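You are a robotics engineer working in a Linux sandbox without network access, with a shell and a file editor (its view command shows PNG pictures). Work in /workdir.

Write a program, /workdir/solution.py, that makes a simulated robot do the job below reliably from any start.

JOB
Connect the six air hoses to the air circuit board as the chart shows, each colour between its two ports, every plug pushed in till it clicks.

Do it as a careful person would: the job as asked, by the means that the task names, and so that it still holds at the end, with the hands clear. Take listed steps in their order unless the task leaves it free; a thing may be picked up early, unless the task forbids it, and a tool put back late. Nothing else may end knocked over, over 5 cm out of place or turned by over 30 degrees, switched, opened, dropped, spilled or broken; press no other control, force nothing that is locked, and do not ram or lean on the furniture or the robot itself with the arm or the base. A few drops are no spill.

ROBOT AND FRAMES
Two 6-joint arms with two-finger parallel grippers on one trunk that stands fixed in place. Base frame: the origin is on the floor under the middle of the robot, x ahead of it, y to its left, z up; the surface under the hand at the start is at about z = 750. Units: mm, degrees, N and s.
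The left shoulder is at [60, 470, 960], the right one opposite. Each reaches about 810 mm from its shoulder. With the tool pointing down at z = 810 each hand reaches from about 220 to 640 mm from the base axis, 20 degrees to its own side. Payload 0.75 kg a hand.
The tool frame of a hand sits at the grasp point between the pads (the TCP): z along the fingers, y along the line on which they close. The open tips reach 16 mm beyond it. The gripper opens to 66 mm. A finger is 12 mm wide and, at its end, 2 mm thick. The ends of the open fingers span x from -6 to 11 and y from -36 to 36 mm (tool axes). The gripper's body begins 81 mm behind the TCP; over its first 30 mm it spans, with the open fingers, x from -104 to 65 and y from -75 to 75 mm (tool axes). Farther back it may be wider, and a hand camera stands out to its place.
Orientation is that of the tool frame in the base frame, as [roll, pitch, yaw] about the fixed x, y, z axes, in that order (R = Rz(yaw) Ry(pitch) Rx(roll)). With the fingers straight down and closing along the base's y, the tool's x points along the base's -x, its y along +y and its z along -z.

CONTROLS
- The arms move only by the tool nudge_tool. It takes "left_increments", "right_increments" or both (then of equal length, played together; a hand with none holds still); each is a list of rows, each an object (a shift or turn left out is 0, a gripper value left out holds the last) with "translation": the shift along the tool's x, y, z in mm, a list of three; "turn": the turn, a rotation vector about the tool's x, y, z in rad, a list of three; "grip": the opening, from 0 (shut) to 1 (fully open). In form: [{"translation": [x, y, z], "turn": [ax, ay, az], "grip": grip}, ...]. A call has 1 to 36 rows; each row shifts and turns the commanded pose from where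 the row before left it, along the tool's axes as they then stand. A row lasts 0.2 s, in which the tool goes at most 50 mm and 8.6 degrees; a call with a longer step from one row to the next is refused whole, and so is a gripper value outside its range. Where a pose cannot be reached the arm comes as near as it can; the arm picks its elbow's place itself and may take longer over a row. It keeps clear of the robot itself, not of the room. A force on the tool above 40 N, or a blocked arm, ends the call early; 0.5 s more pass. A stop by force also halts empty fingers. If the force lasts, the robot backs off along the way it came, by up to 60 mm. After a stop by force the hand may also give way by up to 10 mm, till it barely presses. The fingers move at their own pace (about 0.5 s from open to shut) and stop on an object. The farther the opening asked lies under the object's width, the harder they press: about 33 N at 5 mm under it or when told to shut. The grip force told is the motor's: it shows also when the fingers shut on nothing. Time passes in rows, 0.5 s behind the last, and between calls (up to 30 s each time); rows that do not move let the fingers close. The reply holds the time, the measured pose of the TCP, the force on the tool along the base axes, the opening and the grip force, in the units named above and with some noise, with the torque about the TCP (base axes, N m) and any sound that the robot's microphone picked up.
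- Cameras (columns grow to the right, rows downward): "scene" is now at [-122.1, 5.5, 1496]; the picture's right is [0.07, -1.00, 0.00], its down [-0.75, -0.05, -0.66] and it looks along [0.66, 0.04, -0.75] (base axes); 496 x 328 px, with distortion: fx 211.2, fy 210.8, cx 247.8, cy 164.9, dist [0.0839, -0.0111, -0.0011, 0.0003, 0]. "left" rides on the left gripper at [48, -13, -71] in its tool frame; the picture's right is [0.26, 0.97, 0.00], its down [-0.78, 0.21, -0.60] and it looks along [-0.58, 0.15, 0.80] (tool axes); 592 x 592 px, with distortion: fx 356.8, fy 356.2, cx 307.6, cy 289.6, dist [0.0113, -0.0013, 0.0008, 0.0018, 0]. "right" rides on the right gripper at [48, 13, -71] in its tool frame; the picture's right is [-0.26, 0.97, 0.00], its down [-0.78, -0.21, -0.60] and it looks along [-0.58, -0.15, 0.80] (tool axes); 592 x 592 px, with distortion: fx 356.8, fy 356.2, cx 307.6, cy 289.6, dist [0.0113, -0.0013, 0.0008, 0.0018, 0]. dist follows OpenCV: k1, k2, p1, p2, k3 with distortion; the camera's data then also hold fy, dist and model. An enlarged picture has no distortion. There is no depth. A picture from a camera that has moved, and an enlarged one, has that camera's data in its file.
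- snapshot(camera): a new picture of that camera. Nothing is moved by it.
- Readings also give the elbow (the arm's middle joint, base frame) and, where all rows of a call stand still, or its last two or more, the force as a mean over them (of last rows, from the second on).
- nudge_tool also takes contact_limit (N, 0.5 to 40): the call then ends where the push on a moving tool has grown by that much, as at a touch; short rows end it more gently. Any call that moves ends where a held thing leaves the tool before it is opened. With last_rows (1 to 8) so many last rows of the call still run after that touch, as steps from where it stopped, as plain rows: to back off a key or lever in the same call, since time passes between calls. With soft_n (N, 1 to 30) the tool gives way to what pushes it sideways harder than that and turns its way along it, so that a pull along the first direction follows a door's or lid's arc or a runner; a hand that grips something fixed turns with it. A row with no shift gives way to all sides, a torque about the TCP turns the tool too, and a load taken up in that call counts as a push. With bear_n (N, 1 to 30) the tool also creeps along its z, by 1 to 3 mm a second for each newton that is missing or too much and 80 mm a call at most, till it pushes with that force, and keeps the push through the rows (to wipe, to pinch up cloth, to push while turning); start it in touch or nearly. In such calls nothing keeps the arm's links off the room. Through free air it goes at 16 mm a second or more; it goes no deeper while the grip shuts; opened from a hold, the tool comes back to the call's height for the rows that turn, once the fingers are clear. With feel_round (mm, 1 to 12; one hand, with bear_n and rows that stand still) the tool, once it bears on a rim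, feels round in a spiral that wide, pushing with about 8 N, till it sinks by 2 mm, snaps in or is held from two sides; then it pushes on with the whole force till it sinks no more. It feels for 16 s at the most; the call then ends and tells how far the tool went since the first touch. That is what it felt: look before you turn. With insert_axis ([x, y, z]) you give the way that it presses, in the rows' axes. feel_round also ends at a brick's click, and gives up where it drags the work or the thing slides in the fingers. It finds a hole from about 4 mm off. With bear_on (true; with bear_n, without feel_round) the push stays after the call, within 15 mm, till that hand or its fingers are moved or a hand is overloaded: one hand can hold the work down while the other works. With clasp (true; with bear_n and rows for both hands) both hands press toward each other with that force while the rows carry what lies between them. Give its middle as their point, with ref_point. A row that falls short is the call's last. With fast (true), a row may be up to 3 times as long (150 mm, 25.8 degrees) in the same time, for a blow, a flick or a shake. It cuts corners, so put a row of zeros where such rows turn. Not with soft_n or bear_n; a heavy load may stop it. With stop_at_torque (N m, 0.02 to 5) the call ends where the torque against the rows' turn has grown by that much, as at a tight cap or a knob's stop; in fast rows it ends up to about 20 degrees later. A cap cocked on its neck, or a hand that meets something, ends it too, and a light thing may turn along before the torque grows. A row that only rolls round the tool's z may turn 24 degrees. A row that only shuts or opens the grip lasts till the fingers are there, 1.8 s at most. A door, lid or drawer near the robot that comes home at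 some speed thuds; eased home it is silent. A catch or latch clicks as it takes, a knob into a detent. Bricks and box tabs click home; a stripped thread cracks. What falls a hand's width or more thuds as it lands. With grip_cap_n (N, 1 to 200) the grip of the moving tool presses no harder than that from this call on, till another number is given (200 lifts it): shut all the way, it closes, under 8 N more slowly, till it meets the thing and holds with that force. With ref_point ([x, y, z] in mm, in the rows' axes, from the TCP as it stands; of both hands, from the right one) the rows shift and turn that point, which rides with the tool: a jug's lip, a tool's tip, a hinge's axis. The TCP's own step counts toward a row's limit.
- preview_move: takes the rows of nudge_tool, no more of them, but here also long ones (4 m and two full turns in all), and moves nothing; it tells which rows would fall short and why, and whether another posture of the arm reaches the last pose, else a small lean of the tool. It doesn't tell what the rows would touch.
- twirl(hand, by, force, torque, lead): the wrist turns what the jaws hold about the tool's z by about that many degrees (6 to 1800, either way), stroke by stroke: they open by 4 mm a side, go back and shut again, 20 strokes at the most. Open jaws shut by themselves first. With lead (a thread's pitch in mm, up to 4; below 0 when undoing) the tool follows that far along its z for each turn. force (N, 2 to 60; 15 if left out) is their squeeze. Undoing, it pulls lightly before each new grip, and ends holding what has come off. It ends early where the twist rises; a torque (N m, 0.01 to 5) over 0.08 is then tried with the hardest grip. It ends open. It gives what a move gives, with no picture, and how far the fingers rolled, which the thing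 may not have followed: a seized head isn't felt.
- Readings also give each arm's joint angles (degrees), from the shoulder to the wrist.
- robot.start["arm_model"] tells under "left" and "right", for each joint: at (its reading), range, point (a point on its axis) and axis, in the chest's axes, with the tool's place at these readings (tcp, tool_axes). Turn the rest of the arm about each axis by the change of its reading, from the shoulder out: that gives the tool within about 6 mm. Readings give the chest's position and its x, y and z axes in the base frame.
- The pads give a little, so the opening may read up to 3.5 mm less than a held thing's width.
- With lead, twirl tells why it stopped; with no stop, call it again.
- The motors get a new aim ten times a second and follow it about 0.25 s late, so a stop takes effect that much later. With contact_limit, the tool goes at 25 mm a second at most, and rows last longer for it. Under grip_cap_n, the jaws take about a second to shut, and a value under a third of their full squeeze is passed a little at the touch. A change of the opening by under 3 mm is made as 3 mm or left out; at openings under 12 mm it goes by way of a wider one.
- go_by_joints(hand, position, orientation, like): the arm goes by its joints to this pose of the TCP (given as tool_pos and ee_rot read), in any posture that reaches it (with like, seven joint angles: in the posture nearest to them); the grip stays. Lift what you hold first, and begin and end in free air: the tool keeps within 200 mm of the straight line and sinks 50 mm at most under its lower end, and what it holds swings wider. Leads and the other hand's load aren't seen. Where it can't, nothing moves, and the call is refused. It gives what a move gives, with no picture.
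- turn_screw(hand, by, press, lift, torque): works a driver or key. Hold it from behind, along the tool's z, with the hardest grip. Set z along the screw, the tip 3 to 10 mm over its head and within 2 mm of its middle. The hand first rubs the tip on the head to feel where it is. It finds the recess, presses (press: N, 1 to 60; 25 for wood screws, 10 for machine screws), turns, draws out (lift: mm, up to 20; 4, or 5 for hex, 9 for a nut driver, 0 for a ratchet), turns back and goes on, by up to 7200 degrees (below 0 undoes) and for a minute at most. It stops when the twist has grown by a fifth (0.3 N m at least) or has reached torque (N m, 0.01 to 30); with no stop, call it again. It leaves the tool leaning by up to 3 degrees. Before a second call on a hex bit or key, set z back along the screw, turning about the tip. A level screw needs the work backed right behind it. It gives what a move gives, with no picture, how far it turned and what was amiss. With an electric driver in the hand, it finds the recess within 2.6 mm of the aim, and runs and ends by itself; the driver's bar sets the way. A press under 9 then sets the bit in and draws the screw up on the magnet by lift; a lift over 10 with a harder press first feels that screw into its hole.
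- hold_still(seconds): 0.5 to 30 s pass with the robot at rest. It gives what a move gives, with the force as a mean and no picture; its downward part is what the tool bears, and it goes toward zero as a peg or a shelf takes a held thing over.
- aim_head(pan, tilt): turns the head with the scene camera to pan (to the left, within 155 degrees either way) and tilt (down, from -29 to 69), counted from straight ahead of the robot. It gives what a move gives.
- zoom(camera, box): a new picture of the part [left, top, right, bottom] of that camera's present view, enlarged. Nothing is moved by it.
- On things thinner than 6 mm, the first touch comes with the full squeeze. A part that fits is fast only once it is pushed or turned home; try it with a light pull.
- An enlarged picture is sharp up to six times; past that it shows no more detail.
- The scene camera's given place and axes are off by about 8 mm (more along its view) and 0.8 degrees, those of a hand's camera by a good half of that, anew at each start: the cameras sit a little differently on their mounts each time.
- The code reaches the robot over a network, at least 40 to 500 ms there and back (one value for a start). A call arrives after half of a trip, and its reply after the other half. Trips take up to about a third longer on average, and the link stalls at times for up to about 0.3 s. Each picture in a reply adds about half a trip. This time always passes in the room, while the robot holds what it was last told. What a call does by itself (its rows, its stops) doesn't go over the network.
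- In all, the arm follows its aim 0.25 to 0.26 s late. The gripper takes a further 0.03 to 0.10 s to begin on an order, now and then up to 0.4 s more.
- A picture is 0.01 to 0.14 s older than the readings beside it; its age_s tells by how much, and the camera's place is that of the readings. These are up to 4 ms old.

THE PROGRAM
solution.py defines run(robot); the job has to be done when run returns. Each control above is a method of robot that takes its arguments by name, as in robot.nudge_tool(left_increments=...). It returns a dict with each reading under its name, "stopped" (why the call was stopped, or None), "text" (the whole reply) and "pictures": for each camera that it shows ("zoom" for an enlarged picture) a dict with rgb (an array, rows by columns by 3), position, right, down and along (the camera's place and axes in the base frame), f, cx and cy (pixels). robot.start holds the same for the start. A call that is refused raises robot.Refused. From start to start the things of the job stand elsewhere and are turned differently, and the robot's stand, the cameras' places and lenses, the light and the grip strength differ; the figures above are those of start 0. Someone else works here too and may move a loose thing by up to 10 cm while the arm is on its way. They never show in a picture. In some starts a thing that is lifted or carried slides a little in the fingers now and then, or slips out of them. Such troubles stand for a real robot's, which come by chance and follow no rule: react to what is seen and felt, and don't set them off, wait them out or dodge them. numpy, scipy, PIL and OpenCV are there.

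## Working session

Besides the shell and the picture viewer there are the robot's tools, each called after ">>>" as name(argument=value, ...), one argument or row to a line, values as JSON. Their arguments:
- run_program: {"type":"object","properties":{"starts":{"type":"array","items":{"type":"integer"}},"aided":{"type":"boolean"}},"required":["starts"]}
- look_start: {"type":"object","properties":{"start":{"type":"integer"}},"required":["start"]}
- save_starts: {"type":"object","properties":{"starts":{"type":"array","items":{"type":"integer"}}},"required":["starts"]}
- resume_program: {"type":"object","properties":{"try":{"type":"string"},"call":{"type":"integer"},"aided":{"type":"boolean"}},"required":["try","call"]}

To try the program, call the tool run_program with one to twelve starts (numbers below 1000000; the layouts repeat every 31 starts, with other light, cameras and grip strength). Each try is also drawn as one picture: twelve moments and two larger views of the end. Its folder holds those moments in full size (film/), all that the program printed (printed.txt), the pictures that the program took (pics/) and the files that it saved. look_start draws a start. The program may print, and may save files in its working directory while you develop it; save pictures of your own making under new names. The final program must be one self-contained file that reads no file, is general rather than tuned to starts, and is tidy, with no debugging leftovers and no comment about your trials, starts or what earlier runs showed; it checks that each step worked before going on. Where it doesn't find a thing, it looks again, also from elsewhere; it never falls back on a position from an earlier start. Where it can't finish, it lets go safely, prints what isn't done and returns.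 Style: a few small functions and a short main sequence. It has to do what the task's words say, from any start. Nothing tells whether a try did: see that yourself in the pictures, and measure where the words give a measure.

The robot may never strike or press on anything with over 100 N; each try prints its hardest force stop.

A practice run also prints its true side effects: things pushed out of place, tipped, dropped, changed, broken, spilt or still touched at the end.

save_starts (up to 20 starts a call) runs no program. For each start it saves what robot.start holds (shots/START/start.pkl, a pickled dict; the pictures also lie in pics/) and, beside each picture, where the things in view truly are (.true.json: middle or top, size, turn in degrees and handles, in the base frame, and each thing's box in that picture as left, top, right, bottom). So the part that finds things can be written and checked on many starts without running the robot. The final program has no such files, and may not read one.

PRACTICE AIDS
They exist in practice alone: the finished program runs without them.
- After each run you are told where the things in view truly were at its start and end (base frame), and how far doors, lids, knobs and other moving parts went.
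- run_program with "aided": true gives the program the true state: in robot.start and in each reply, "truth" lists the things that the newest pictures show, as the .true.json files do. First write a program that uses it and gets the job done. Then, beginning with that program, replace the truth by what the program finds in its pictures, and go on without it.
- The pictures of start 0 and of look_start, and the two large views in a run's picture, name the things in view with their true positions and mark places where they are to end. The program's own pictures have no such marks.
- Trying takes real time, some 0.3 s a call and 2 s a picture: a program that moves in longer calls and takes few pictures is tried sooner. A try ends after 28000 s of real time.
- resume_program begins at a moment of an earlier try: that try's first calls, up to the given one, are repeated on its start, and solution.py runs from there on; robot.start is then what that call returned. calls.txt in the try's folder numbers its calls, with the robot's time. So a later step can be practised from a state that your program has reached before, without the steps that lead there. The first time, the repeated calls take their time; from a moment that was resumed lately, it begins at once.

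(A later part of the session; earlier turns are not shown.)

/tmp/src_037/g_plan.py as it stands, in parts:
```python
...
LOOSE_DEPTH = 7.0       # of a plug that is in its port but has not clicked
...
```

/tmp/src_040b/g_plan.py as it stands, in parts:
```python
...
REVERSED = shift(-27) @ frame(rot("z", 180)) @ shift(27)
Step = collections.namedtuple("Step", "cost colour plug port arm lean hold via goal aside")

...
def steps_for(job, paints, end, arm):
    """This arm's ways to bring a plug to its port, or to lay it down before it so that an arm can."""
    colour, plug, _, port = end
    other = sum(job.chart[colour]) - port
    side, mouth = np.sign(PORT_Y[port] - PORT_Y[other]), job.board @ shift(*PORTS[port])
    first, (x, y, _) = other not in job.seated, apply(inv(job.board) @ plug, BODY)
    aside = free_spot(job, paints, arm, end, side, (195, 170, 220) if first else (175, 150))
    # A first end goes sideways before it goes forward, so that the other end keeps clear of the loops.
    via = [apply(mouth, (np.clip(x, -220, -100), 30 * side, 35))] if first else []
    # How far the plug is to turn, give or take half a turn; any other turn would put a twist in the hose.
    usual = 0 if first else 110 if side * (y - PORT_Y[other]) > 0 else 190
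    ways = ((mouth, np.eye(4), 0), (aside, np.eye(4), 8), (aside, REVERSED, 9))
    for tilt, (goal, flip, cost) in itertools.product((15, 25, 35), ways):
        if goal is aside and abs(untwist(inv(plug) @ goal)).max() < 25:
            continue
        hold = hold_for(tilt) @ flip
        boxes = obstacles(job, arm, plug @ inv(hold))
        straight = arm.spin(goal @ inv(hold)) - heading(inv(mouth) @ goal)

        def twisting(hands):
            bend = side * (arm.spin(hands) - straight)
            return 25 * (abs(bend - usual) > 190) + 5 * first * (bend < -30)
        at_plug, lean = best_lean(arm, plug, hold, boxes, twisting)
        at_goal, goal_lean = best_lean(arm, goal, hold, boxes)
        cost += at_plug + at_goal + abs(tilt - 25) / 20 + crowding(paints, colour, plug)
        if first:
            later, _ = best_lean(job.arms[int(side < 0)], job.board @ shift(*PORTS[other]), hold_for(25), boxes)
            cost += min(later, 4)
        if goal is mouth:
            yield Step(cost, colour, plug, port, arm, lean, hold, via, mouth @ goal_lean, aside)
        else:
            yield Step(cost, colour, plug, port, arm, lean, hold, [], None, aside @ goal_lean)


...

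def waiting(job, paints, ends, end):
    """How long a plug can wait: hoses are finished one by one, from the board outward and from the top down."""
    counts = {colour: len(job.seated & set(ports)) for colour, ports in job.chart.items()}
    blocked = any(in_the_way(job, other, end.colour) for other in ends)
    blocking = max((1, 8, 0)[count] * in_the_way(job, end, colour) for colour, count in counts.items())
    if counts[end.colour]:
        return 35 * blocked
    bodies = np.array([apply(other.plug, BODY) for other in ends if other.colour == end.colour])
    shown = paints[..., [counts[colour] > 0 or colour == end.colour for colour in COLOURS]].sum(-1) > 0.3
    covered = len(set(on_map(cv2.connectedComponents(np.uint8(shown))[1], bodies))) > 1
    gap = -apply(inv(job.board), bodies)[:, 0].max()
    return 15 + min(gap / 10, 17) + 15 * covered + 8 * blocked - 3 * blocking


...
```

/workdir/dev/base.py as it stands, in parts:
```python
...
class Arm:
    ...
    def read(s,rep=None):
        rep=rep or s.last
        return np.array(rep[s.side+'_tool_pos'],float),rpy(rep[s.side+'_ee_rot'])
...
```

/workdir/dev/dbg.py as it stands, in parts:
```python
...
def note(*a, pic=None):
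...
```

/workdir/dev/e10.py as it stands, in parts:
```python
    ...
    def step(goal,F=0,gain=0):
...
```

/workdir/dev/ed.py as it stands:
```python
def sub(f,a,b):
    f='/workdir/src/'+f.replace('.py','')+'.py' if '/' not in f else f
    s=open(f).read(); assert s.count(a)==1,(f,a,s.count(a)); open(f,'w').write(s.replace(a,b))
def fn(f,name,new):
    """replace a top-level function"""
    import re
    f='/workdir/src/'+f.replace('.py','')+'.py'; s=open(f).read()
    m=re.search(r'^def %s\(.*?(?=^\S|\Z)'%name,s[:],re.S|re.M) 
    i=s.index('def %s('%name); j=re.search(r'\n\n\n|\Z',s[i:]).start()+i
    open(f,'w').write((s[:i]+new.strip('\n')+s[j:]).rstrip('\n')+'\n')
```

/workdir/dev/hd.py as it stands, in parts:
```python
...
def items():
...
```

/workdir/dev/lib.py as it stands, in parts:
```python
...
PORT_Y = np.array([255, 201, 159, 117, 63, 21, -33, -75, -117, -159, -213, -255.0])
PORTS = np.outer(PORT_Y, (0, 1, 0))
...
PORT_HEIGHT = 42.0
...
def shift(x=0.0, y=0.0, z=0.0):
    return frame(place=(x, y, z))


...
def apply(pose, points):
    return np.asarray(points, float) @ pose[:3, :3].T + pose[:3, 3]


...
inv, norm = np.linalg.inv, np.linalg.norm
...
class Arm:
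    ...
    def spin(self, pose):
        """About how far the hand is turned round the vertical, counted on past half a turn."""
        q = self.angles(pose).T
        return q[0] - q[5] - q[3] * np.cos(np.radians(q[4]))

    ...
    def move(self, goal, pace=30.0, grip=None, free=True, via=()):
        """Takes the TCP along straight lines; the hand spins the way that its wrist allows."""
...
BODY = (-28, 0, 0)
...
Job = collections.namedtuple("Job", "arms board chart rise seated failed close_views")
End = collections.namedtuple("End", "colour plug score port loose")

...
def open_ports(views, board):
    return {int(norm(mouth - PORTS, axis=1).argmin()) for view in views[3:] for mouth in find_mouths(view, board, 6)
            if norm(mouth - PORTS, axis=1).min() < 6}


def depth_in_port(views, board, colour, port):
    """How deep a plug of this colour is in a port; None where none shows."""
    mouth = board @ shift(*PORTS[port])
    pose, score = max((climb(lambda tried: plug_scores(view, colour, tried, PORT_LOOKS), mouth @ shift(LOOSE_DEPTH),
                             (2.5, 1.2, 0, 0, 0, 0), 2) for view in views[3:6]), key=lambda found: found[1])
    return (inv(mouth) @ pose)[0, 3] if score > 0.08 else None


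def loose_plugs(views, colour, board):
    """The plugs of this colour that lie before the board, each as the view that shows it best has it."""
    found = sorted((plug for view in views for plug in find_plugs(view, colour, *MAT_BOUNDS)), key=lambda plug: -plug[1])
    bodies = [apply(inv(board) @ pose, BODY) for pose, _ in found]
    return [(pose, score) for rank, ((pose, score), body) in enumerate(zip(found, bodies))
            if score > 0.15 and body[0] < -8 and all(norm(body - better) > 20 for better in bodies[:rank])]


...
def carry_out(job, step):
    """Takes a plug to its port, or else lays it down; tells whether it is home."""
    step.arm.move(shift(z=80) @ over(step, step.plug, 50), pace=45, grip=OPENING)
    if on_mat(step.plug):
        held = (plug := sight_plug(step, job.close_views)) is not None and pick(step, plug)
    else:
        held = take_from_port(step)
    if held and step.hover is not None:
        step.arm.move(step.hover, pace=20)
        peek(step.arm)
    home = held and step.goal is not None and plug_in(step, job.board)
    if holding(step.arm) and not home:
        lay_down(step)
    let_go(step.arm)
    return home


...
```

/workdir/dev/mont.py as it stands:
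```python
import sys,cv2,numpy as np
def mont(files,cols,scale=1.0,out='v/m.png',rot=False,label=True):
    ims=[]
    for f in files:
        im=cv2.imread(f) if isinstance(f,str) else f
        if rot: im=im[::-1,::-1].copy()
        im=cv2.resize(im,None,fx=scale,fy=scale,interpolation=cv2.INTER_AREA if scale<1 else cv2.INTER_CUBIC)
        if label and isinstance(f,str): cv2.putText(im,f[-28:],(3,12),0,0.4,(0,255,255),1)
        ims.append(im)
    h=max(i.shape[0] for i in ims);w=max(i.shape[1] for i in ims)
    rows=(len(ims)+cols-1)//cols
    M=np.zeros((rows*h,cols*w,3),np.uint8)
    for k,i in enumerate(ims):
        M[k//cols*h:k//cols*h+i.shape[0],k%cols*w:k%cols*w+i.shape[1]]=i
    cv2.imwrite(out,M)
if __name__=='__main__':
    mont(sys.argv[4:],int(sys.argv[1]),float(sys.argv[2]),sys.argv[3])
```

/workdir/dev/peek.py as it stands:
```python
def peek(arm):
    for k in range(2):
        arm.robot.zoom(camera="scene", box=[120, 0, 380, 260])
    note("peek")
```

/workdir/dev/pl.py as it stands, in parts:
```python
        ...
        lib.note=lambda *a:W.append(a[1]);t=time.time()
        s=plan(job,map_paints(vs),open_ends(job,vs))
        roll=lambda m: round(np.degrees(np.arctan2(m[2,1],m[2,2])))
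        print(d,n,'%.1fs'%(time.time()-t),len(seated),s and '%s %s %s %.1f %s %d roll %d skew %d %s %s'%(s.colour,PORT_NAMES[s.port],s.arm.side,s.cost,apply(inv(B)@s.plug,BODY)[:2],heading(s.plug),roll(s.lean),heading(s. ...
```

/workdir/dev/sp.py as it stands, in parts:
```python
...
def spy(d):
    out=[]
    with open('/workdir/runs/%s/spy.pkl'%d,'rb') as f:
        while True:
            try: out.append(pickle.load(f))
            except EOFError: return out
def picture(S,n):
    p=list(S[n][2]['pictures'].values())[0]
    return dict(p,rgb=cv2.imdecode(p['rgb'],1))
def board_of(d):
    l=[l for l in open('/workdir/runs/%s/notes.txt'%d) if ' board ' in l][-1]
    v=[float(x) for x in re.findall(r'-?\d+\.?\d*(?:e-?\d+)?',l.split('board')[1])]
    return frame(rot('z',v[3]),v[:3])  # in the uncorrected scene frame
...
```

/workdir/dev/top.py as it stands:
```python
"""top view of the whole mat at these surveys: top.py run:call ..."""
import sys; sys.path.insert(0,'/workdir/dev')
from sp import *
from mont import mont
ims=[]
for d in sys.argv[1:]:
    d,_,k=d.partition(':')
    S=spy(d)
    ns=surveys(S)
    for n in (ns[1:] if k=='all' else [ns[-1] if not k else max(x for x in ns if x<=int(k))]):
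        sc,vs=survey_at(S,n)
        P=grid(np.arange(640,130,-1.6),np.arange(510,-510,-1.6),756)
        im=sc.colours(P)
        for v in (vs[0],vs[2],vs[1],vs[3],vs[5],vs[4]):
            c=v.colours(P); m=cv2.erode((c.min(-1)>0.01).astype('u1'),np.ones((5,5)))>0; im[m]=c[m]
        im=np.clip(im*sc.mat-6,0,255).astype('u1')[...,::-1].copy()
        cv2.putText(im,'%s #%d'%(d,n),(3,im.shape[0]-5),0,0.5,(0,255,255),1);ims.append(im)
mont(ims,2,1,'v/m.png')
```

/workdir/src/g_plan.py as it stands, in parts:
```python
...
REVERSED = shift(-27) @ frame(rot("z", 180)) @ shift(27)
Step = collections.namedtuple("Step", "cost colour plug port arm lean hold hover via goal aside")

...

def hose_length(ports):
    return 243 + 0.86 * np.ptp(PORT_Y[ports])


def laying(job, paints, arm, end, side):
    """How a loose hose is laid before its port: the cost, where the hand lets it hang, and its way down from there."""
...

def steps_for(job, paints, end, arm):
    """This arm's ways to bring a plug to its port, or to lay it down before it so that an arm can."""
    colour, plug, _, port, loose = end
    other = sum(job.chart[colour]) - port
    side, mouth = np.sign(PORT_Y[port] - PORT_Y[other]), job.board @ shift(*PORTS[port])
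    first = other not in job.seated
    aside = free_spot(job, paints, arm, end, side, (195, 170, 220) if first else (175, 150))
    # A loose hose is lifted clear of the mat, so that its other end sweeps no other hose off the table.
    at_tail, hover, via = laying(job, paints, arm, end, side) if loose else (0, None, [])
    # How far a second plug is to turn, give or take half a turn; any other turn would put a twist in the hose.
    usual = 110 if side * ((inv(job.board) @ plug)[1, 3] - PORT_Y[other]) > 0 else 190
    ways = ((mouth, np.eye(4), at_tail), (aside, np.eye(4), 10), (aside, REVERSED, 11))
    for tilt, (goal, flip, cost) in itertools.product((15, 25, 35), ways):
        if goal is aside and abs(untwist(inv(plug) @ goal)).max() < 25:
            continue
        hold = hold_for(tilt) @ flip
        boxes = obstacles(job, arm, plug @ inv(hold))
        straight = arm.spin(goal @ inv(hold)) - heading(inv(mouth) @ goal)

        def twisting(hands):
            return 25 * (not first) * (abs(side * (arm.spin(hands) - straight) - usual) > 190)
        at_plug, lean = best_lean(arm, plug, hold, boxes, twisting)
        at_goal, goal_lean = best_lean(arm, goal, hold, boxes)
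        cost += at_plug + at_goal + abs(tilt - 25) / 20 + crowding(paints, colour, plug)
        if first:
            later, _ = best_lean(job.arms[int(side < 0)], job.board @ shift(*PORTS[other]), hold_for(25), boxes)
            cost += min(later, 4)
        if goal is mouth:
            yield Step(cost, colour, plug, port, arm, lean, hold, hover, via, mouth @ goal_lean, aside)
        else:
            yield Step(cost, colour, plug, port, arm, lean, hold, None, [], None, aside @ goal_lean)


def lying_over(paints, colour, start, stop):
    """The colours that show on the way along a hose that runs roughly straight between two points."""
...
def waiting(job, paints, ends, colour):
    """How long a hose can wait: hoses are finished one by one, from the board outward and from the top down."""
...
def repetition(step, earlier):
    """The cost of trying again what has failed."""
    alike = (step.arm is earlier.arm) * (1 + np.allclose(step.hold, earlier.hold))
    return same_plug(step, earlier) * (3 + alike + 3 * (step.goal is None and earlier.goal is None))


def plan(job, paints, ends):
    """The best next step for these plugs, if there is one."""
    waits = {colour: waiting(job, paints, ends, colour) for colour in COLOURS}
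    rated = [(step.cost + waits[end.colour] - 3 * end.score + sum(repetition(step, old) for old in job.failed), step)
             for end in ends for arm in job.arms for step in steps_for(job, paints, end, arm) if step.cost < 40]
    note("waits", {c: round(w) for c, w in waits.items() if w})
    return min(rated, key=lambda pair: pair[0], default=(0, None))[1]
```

View /workdir/v/m.png

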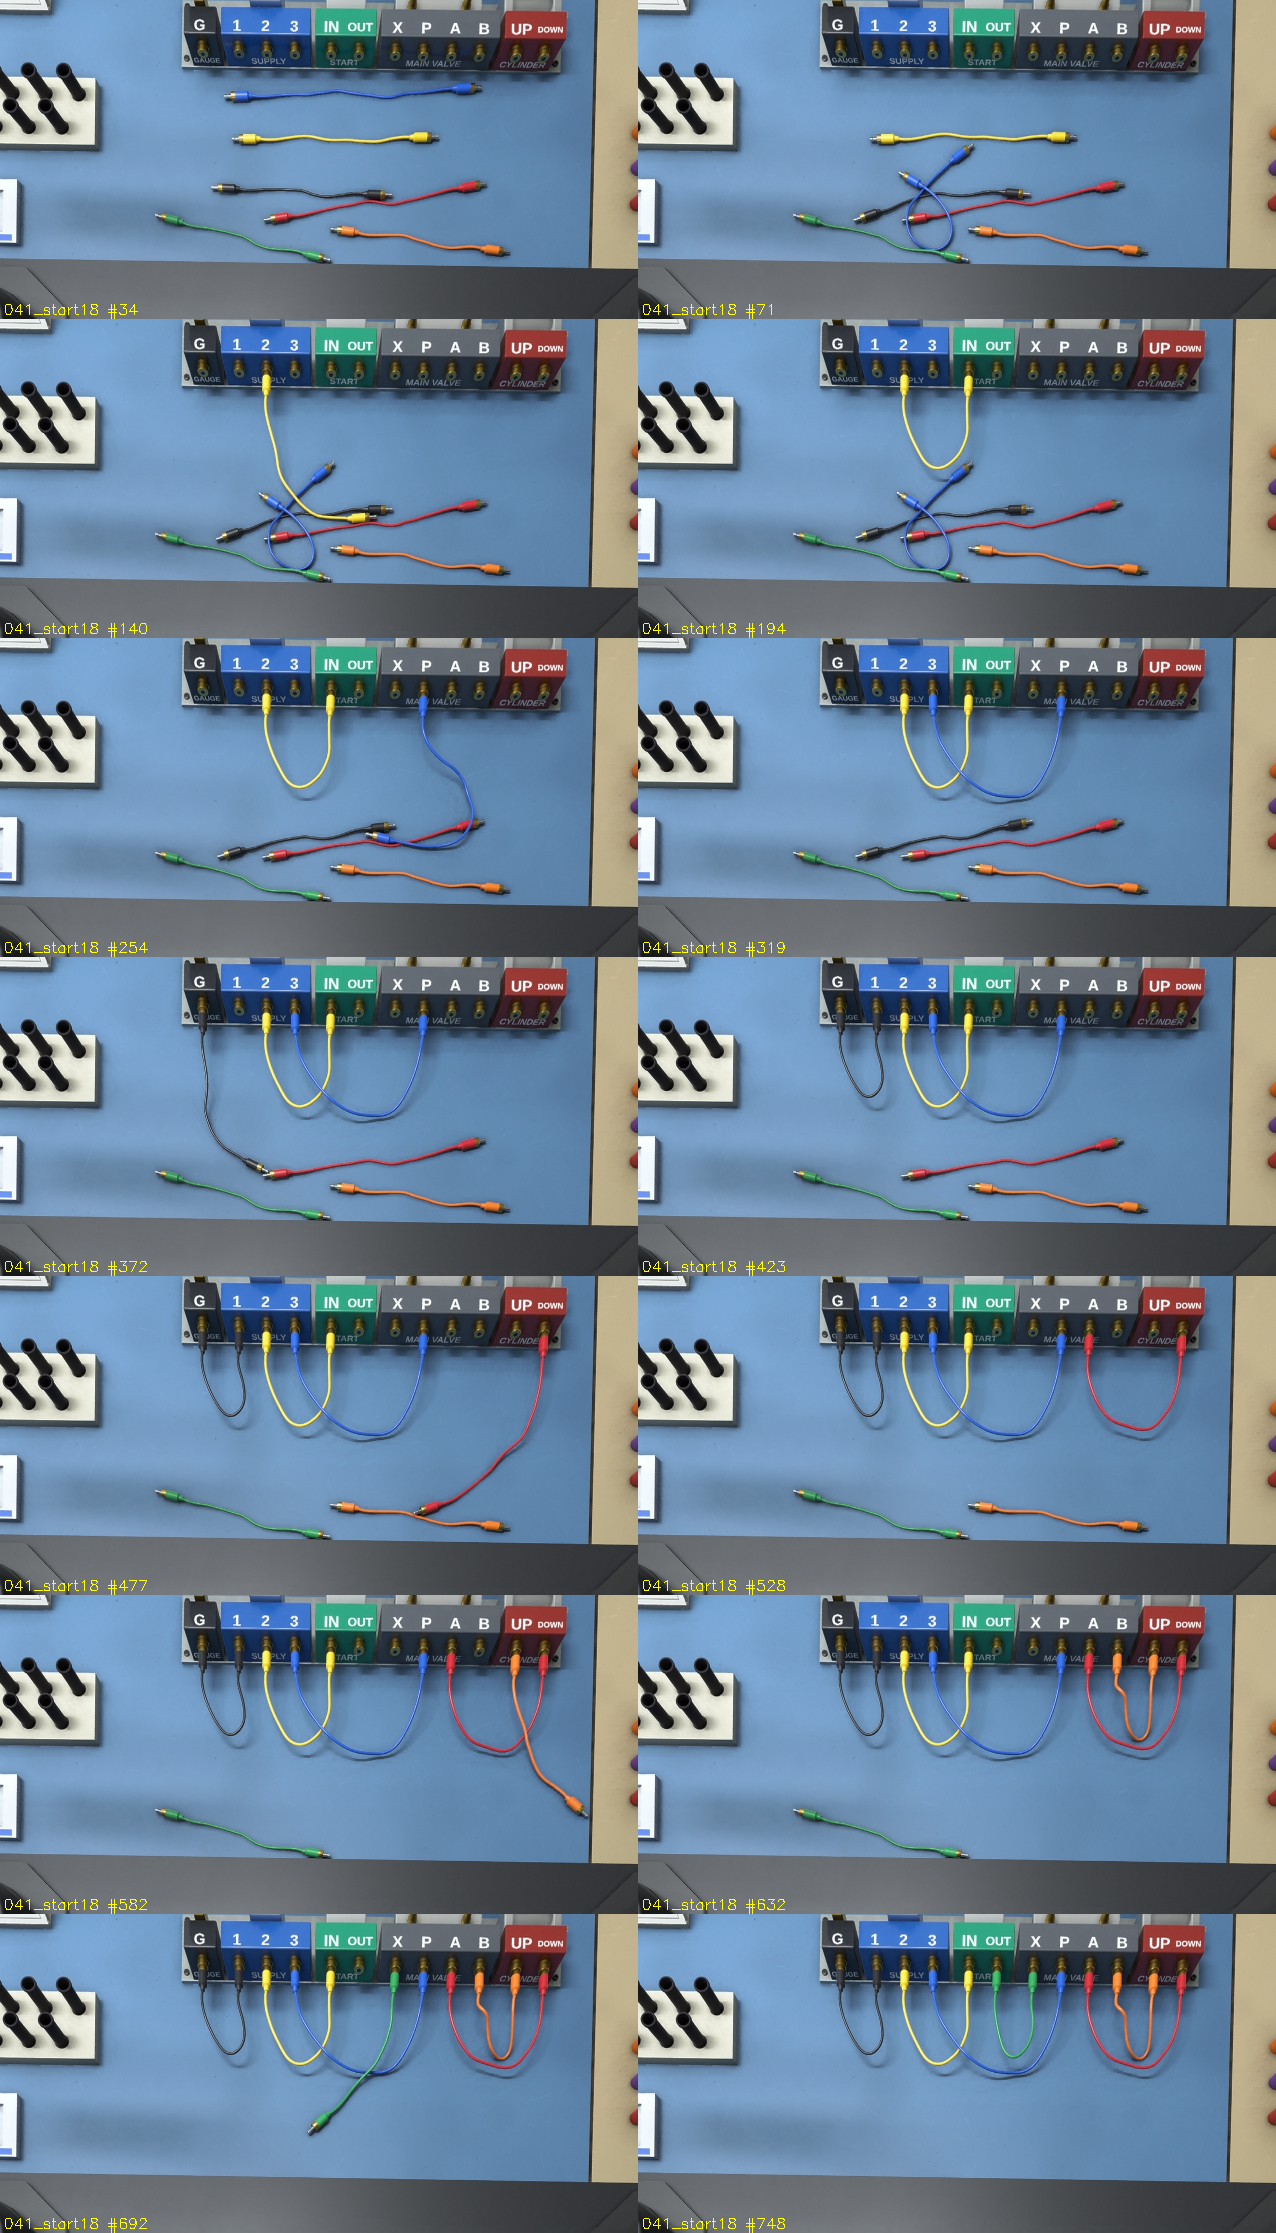

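```bash
cd /workdir && python3 dev/top.py 041_start8:145 041_start8:198 041_start8:259 041_start8:340; cp v/m.png v/m1.png; cat > dev/pk.py <<'E'
import sys; sys.path.insert(0,'/workdir/dev')
from sp import *
from mont import mont
ims=[]
for a in sys.argv[1:]:
    d,_,k=a.partition(':');S=spy(d)
    for n in [int(l.split()[0][1:]) for l in open('runs/%s/notes.txt'%d) if ' peek' in l]:
        if k and str(n) not in k.split(','): continue
        for m in (n-1,n):
            im=picture(S,m)['rgb'][...,::-1].copy();im=cv2.resize(im,(390,390));cv2.putText(im,'%s #%d t%.1f'%(d,m,S[m][2].get('time_s',0)),(3,380),0,0.5,(0,255,255),1);ims.append(im)
mont(ims,4,1)
E
python3 dev/pk.py 041_start8:165,242,303 041_start18:60,98; grep -n "peek\|STEP" runs/041_start18/notes.txt | cut -c1-90 | tail -9
```

```text
91:STEP #429 t=507 red DOWN right cost 2.6 [ 335.6 -239.8] -77 tilt 25 roll 0  -10  seated
95:  #450 peek
102:STEP #483 t=564 red A right cost 4.0 [ 262.3 -170.3] 108 tilt 25 roll 0  0  seated 7 f
112:STEP #534 t=622 orange UP right cost 2.5 [265.6 -40.1] 78 tilt 15 roll 0  0  seated 8 
116:  #555 peek
123:STEP #588 t=682 orange B right cost 6.7 [ 296.  -406.5] -132 tilt 15 roll 20  0  seate
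133:STEP #638 t=741 green X left cost 7.5 [284.4 236.1] 72 tilt 35 roll 0  -30  seated 10 
137:  #658 peek
144:STEP #698 t=804 green OUT right cost 1.1 [300.1   1.2] 129 tilt 25 roll 0  0  seated 1
```

View /workdir/v/m1.png

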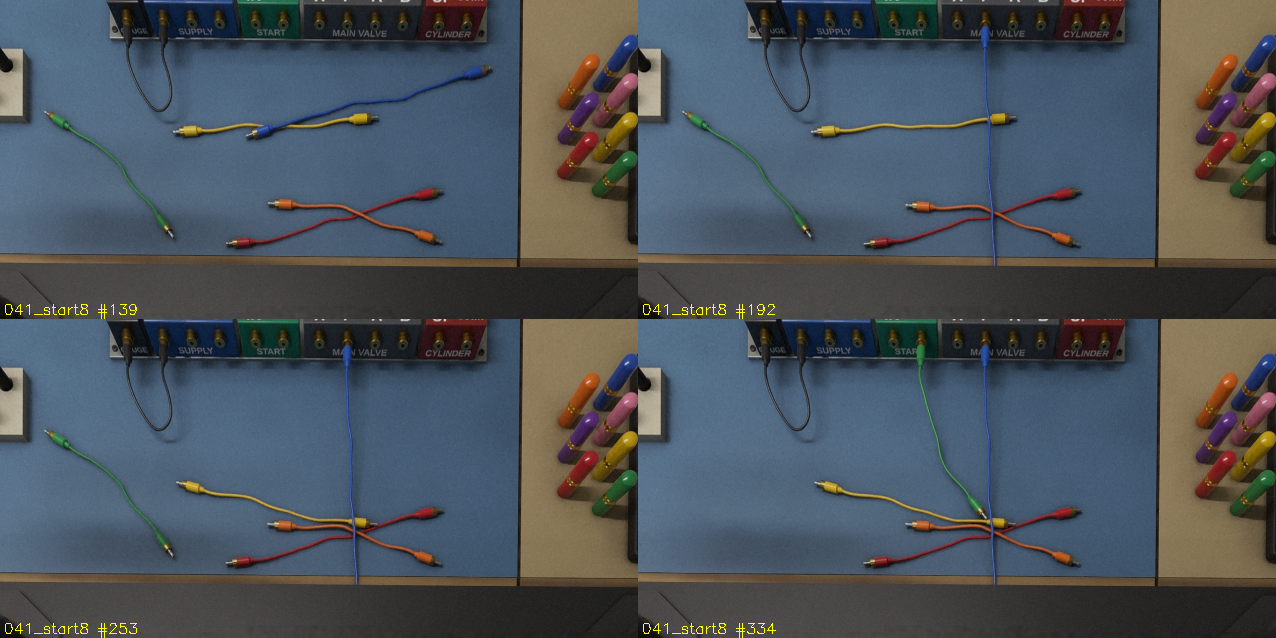

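View /workdir/v/m.png

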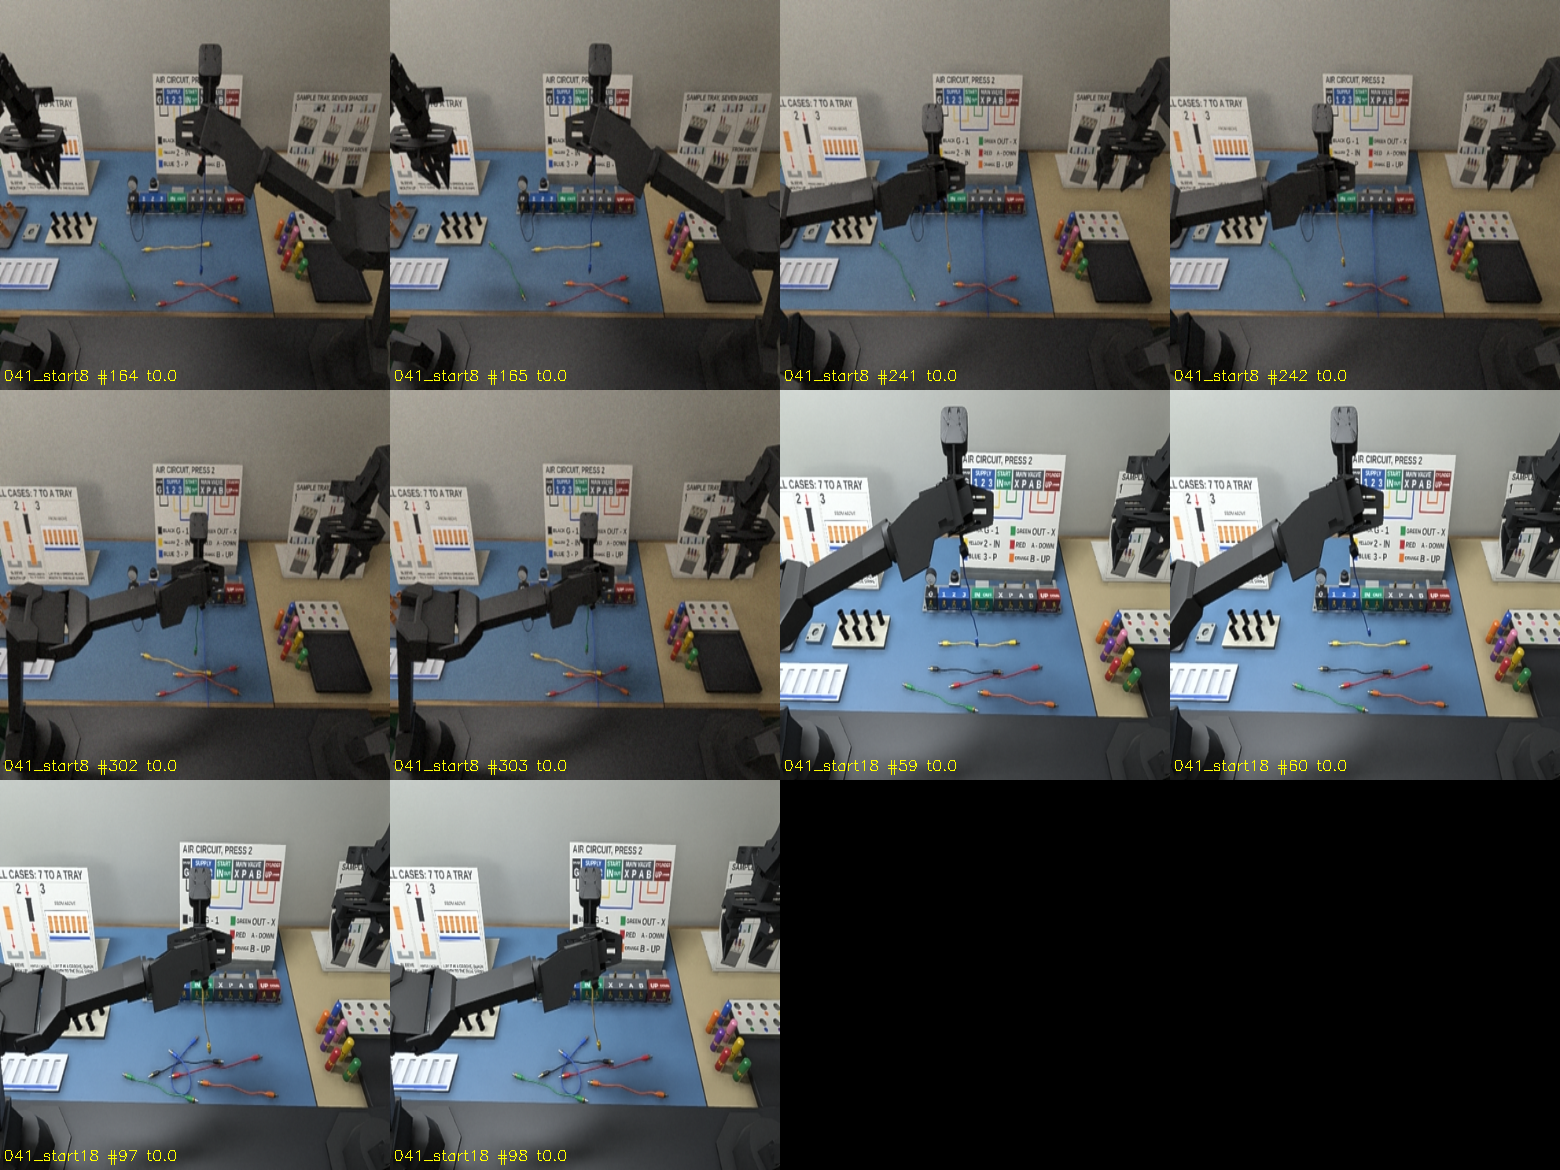

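```bash
cd /workdir && cat > /tmp/e.py <<'E'
import sys; sys.path.insert(0,'/workdir/dev')
from ed import *
sub('f_table','"colour plug score port loose")','"colour plug score port tail")')
fn('f_table','open_ends','''def hose_reach(ports):
    """From body to body of the plugs of the hose for these ports."""
    return 185 + 0.86 * np.ptp(PORT_Y[ports])


def open_ends(job, views):
    """Strikes off ports whose plugs are out again; gives the plugs that are not home, once for each possible port."""
    ends, empty = [], open_ports(views[:6], job.board)
    for colour, ports in job.chart.items():
        depths = {port: depth_in_port(views, job.board, colour, port) for port in ports}
        job.seated.difference_update(port for port in ports if port in empty or (depths[port] or 99) < LOOSE_DEPTH + 2)
        wanted = [port for port in ports if port not in job.seated]
        ends += [End(colour, job.board @ shift(depths[port], PORT_Y[port]), 0.3, port, None)
                 for port in wanted if depths[port]]
        plugs = loose_plugs(views, colour, job.board) if wanted else []
        for pose, score in plugs:
            tail = next((other for other, _ in plugs if other is not pose), pose @ shift(-hose_reach(ports)))
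            loose = wanted == ports and not any(depths.values())
            ends += [End(colour, pose, score, port, apply(tail, BODY) if loose else None)
                     for port in wanted if not depths[port] or len(wanted) == 1]
    return ends
''')
sub('g_plan','hold hover via goal','hold via goal')
s=open('/workdir/src/g_plan.py').read()
i=s.index('def hose_length');j=s.index('def steps_for')
s=s[:i]+'''def taut_way(job, end, side):
    """The way for a loose hose's first plug, after the cost of where its tail comes to lie."""
    reach, mouth = hose_reach(job.chart[end.colour]), job.board @ shift(*PORTS[end.port])
    start, tail = apply(inv(mouth), [apply(end.plug, BODY), end.tail])[:, :2]
    # Sideways first, to keep the tail off the loops; and over the tail in an arch, since a slack hose shoves others.
    corner, way = (np.clip(start[0], -220, -100), 30 * side), []
    for point in np.vstack([np.linspace(start, corner, 7)[1:], np.linspace(corner, (-17, 0), 4)[1:3]]):
        span = norm(point - tail)
        tail = point + (tail - point) * min(reach / span, 1)
        way.append((*point, np.clip(max(reach ** 2 - span ** 2, 0) ** 0.5, 80, 220) - PORT_HEIGHT))
    x, y = (-17, 0) + (tail + (17, 0)) * reach / norm(tail + (17, 0))
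    edges = (255 - apply(mouth, (x, y, 0))[0], abs(y + PORT_Y[end.port]) - 300)
    return np.maximum(edges, 0).sum() / 6 + max(x + 130, 0) / 40, apply(mouth, way)


'''+s[j:]
open('/workdir/src/g_plan.py','w').write(s)
sub('g_plan','colour, plug, _, port, loose = end','colour, plug, _, port, tail = end')
sub('g_plan','''    # A loose hose is lifted clear of the mat, so that its other end sweeps no other hose off the table.
    at_tail, hover, via = laying(job, paints, arm, end, side) if loose else (0, None, [])
''','''    at_tail, via = (0, []) if tail is None else taut_way(job, end, side)
''')
sub('g_plan','''    # How far a second plug is to turn, give or take half a turn; any other turn would put a twist in the hose.
    usual = 110 if''','''    # How far the plug is to turn, give or take half a turn; any other turn would put a twist in the hose.
    usual = 0 if first else 110 if''')
sub('g_plan','''            return 25 * (not first) * (abs(side * (arm.spin(hands) - straight) - usual) > 190)
''','''            bend = side * (arm.spin(hands) - straight)
            return 25 * (abs(bend - usual) > 190) + 5 * first * (bend < -30)
''')
sub('g_plan','hold, hover, via, mouth','hold, via, mouth')
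sub('g_plan','hold, None, [], None','hold, [], None')
fn('g_plan','waiting','''def waiting(job, paints, ends, end):
    """How long a plug can wait: hoses are finished one by one, from the board outward and from the top down."""
    if end.tail is None:
        return 0
    bodies = (apply(end.plug, BODY), end.tail)
    covered = lying_over(paints, end.colour, *bodies) & {other.colour for other in ends if other.tail is not None}
    return 15 - apply(inv(job.board), bodies)[:, 0].max() / 6 + 25 * bool(covered)
''')
fn('g_plan','plan','''def plan(job, paints, ends):
    """The best next step for these plugs, if there is one."""
    rated = []
    for end in ends:
        wait = waiting(job, paints, ends, end) - 3 * end.score
        rated += [(step.cost + wait + sum(repetition(step, earlier) for earlier in job.failed), step)
                  for arm in job.arms for step in steps_for(job, paints, end, arm) if step.cost < 40]
    note("waits", {e.colour: round(waiting(job, paints, ends, e)) for e in ends[::-1]})
    return min(rated, key=lambda pair: pair[0], default=(0, None))[1]
''')
sub('h_act','''    if held and step.hover is not None:
        step.arm.move(step.hover, pace=20)
        peek(step.arm)
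''','')
sub('/workdir/dev/pl.py',"apply(inv(B),s.via)[:,:2].ravel().round()","(s.via[:,2]-750).astype(int)")
E
python3 /tmp/e.py; dev/mk.sh dev/dbg.py;  python3 dev/pl.py 040_start8; python3 dev/pl.py $(for d in runs/038_* runs/039_start{20,26,5} runs/040_*; do echo ${d#runs/}:45; done)
```

```text
040_start8 34 9.0s 0 black G left 3.6 [-36.9 327.4] 81 roll -10 skew 0 0 [ 80  80  96 107 117 124 145 158] ora56 red78 gre35 blu21 yel59 bla21
040_start8 84 8.9s 1 black G left 0.0 [-57.2 352.8] 46 roll 0 skew 0 0  ora56 red78 gre35 blu21 yel59 bla0
040_start8 136 6.1s 2 blue P right 5.2 [ -35.6 -280.8] -72 roll 0 skew 0 10 [144 199 220 220 220 220 220 220] ora56 red78 gre35 blu21 yel59
040_start8 188 5.6s 3 blue 3 left 1.8 [-153.   138.9] 53 roll 0 skew 0 0  ora56 red78 gre35 blu0 yel33
040_start8 240 4.4s 4 yellow 2 left 1.9 [-130.2  169.6] 91 roll 0 skew 0 0 [80 80 80 80 80 80 80 85] ora56 red78 gre35 yel33
040_start8 289 4.7s 5 yellow IN left 2.4 [-148.   -10.2] -72 roll 0 skew 0 0  ora56 red78 gre35 yel0
040_start8 339 4.3s 6 green OUT left 3.0 [-120.4  376.8] 58 roll 0 skew 0 -10 [136 177 195 198 186 154 109  80] ora56 red78 gre35
040_start8 391 3.5s 7 green X left 3.9 [-240.3   49.3] 168 roll 0 skew 0 -10  ora59 red81 gre0
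040_start8 441 2.6s 8 orange B right 5.8 [-266.5   19.2] 59 roll 0 skew 0 0 [104 137 159 175 186 193 142  80] ora59 red81
040_start8 508 2.0s 9 red A right 3.1 [-313.3 -277.3] -178 roll 0 skew 0 0  red0
040_start8 560 1.5s 10 None 
038_start0 32 9.3s 0 black G left 1.8 [-143.9  302.6] 102 roll 0 skew 0 0 [ 80  80  80  80  84  90 134 155] ora55 red48 gre69 blu40 yel52 bla23
038_start1 32 9.8s 0 yellow 2 left 2.9 [-75.2 293. ] 85 roll 0 skew 0 0 [ 88 127 155 177 195 209 216 219] ora53 red44 gre66 blu34 yel28 bla43
038_start10 32 9.7s 0 blue P right 6.8 [ -24.8 -261. ] -78 roll 10 skew 0 10 [165 210 220 220 220 220 220 220] ora56 red78 gre54 blu19 yel57 bla42
038_start12 32 9.1s 0 blue P right 6.6 [ -40.6 -169.6] -84 roll 0 skew 0 0 [ 84 119 145 165 182 196 214 220] ora62 red62 gre51 blu22 yel57 bla35
038_start15 32 8.5s 0 blue 3 left 6.0 [-76.4 158. ] 56 roll 0 skew 0 0 [ 80  85  96 106 114 122 125 120] ora75 red74 gre44 blu28 yel44 bla41
038_start27 32 9.3s 0 yellow 2 left 5.4 [-27.6 200. ] 72 roll -10 skew 0 0 [ 80  80  80  86  93  99 118 128] ora61 red49 gre53 blu20 yel20 bla40
038_start28 32 8.9s 0 blue P right 8.6 [ -35.3 -172. ] -93 roll 10 skew 0 0 [ 80 115 139 159 174 188 211 220] ora88 red45 gre77 blu18 yel29 bla41
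038_start8 32 9.7s 0 blue P right 5.2 [ -35.3 -280.6] -73 roll 0 skew 0 10 [145 199 220 220 220 220 220 220] ora56 red78 gre35 blu21 yel59 bla21
039_start20 34 9.2s 0 yellow 2 left 3.3 [-61.4 290.3] 88 roll 0 skew 0 0 [ 84 122 149 170 186 200 213 220] ora61 red50 gre66 blu34 yel22 bla37
039_start26 34 8.7s 0 yellow 2 left 8.1 [-44.7 259. ] 91 roll -10 skew 0 0 [ 80 100 121 138 151 162 183 198] ora58 red74 gre55 blu38 yel18 bla66
039_start5 34 8.7s 0 yellow 2 left 5.4 [-47.8 201.8] 82 roll -10 skew 0 0 [ 80  80  80  80  80  80 102 123] ora88 red44 gre54 blu38 yel23 bla50
040_start18 34 9.0s 0 blue 3 left 12.0 [-30.8 202.8] 87 roll -20 skew 0 0 [ 80 108 129 145 159 170 197 216] ora55 red43 gre53 blu17 yel30 bla45
040_start2 34 9.6s 0 black G left 1.9 [-53.5 352.2] 85 roll 0 skew 0 0 [ 80 102 120 135 147 158 173 182] ora42 red44 gre87 blu27 yel47 bla24
040_start22 34 10.4s 0 blue 3 left 6.8 [-27.3  95.4] 84 roll -10 skew 0 0 [ 80  80  80  80  80  80  99 134] ora84 red50 gre56 blu18 yel29 bla43
040_start23 34 7.4s 0 red DOWN right 1.6 [ -56.4 -305.1] -67 roll 0 skew 0 0 [ 80  82 100 115 127 138 139 133] ora58 red24 gre53 blu17 yel45 bla30
040_start3 34 9.9s 0 black G left 4.1 [-42.2 342.2] 108 roll -10 skew 0 0 [ 90 107 120 130 138 145 166 180] ora54 red50 gre36 blu31 yel20 bla19
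040_start4 34 9.1s 0 yellow 2 left 3.5 [-80.5 218.3] 96 roll 0 skew 0 0 [ 80  80  80  87  98 107 137 157] ora56 red44 gre51 blu56 yel21 bla43
040_start6 34 9.3s 0 yellow 2 left 4.0 [-63.8 226.4] 91 roll 0 skew 0 0 [ 80  80  82  96 107 116 145 164] ora60 red45 gre80 blu23 yel20 bla37
040_start8 34 9.6s 0 black G left 3.6 [-36.9 327.4] 81 roll -10 skew 0 0 [ 80  80  96 107 117 124 145 158] ora56 red78 gre35 blu21 yel59 bla21
```

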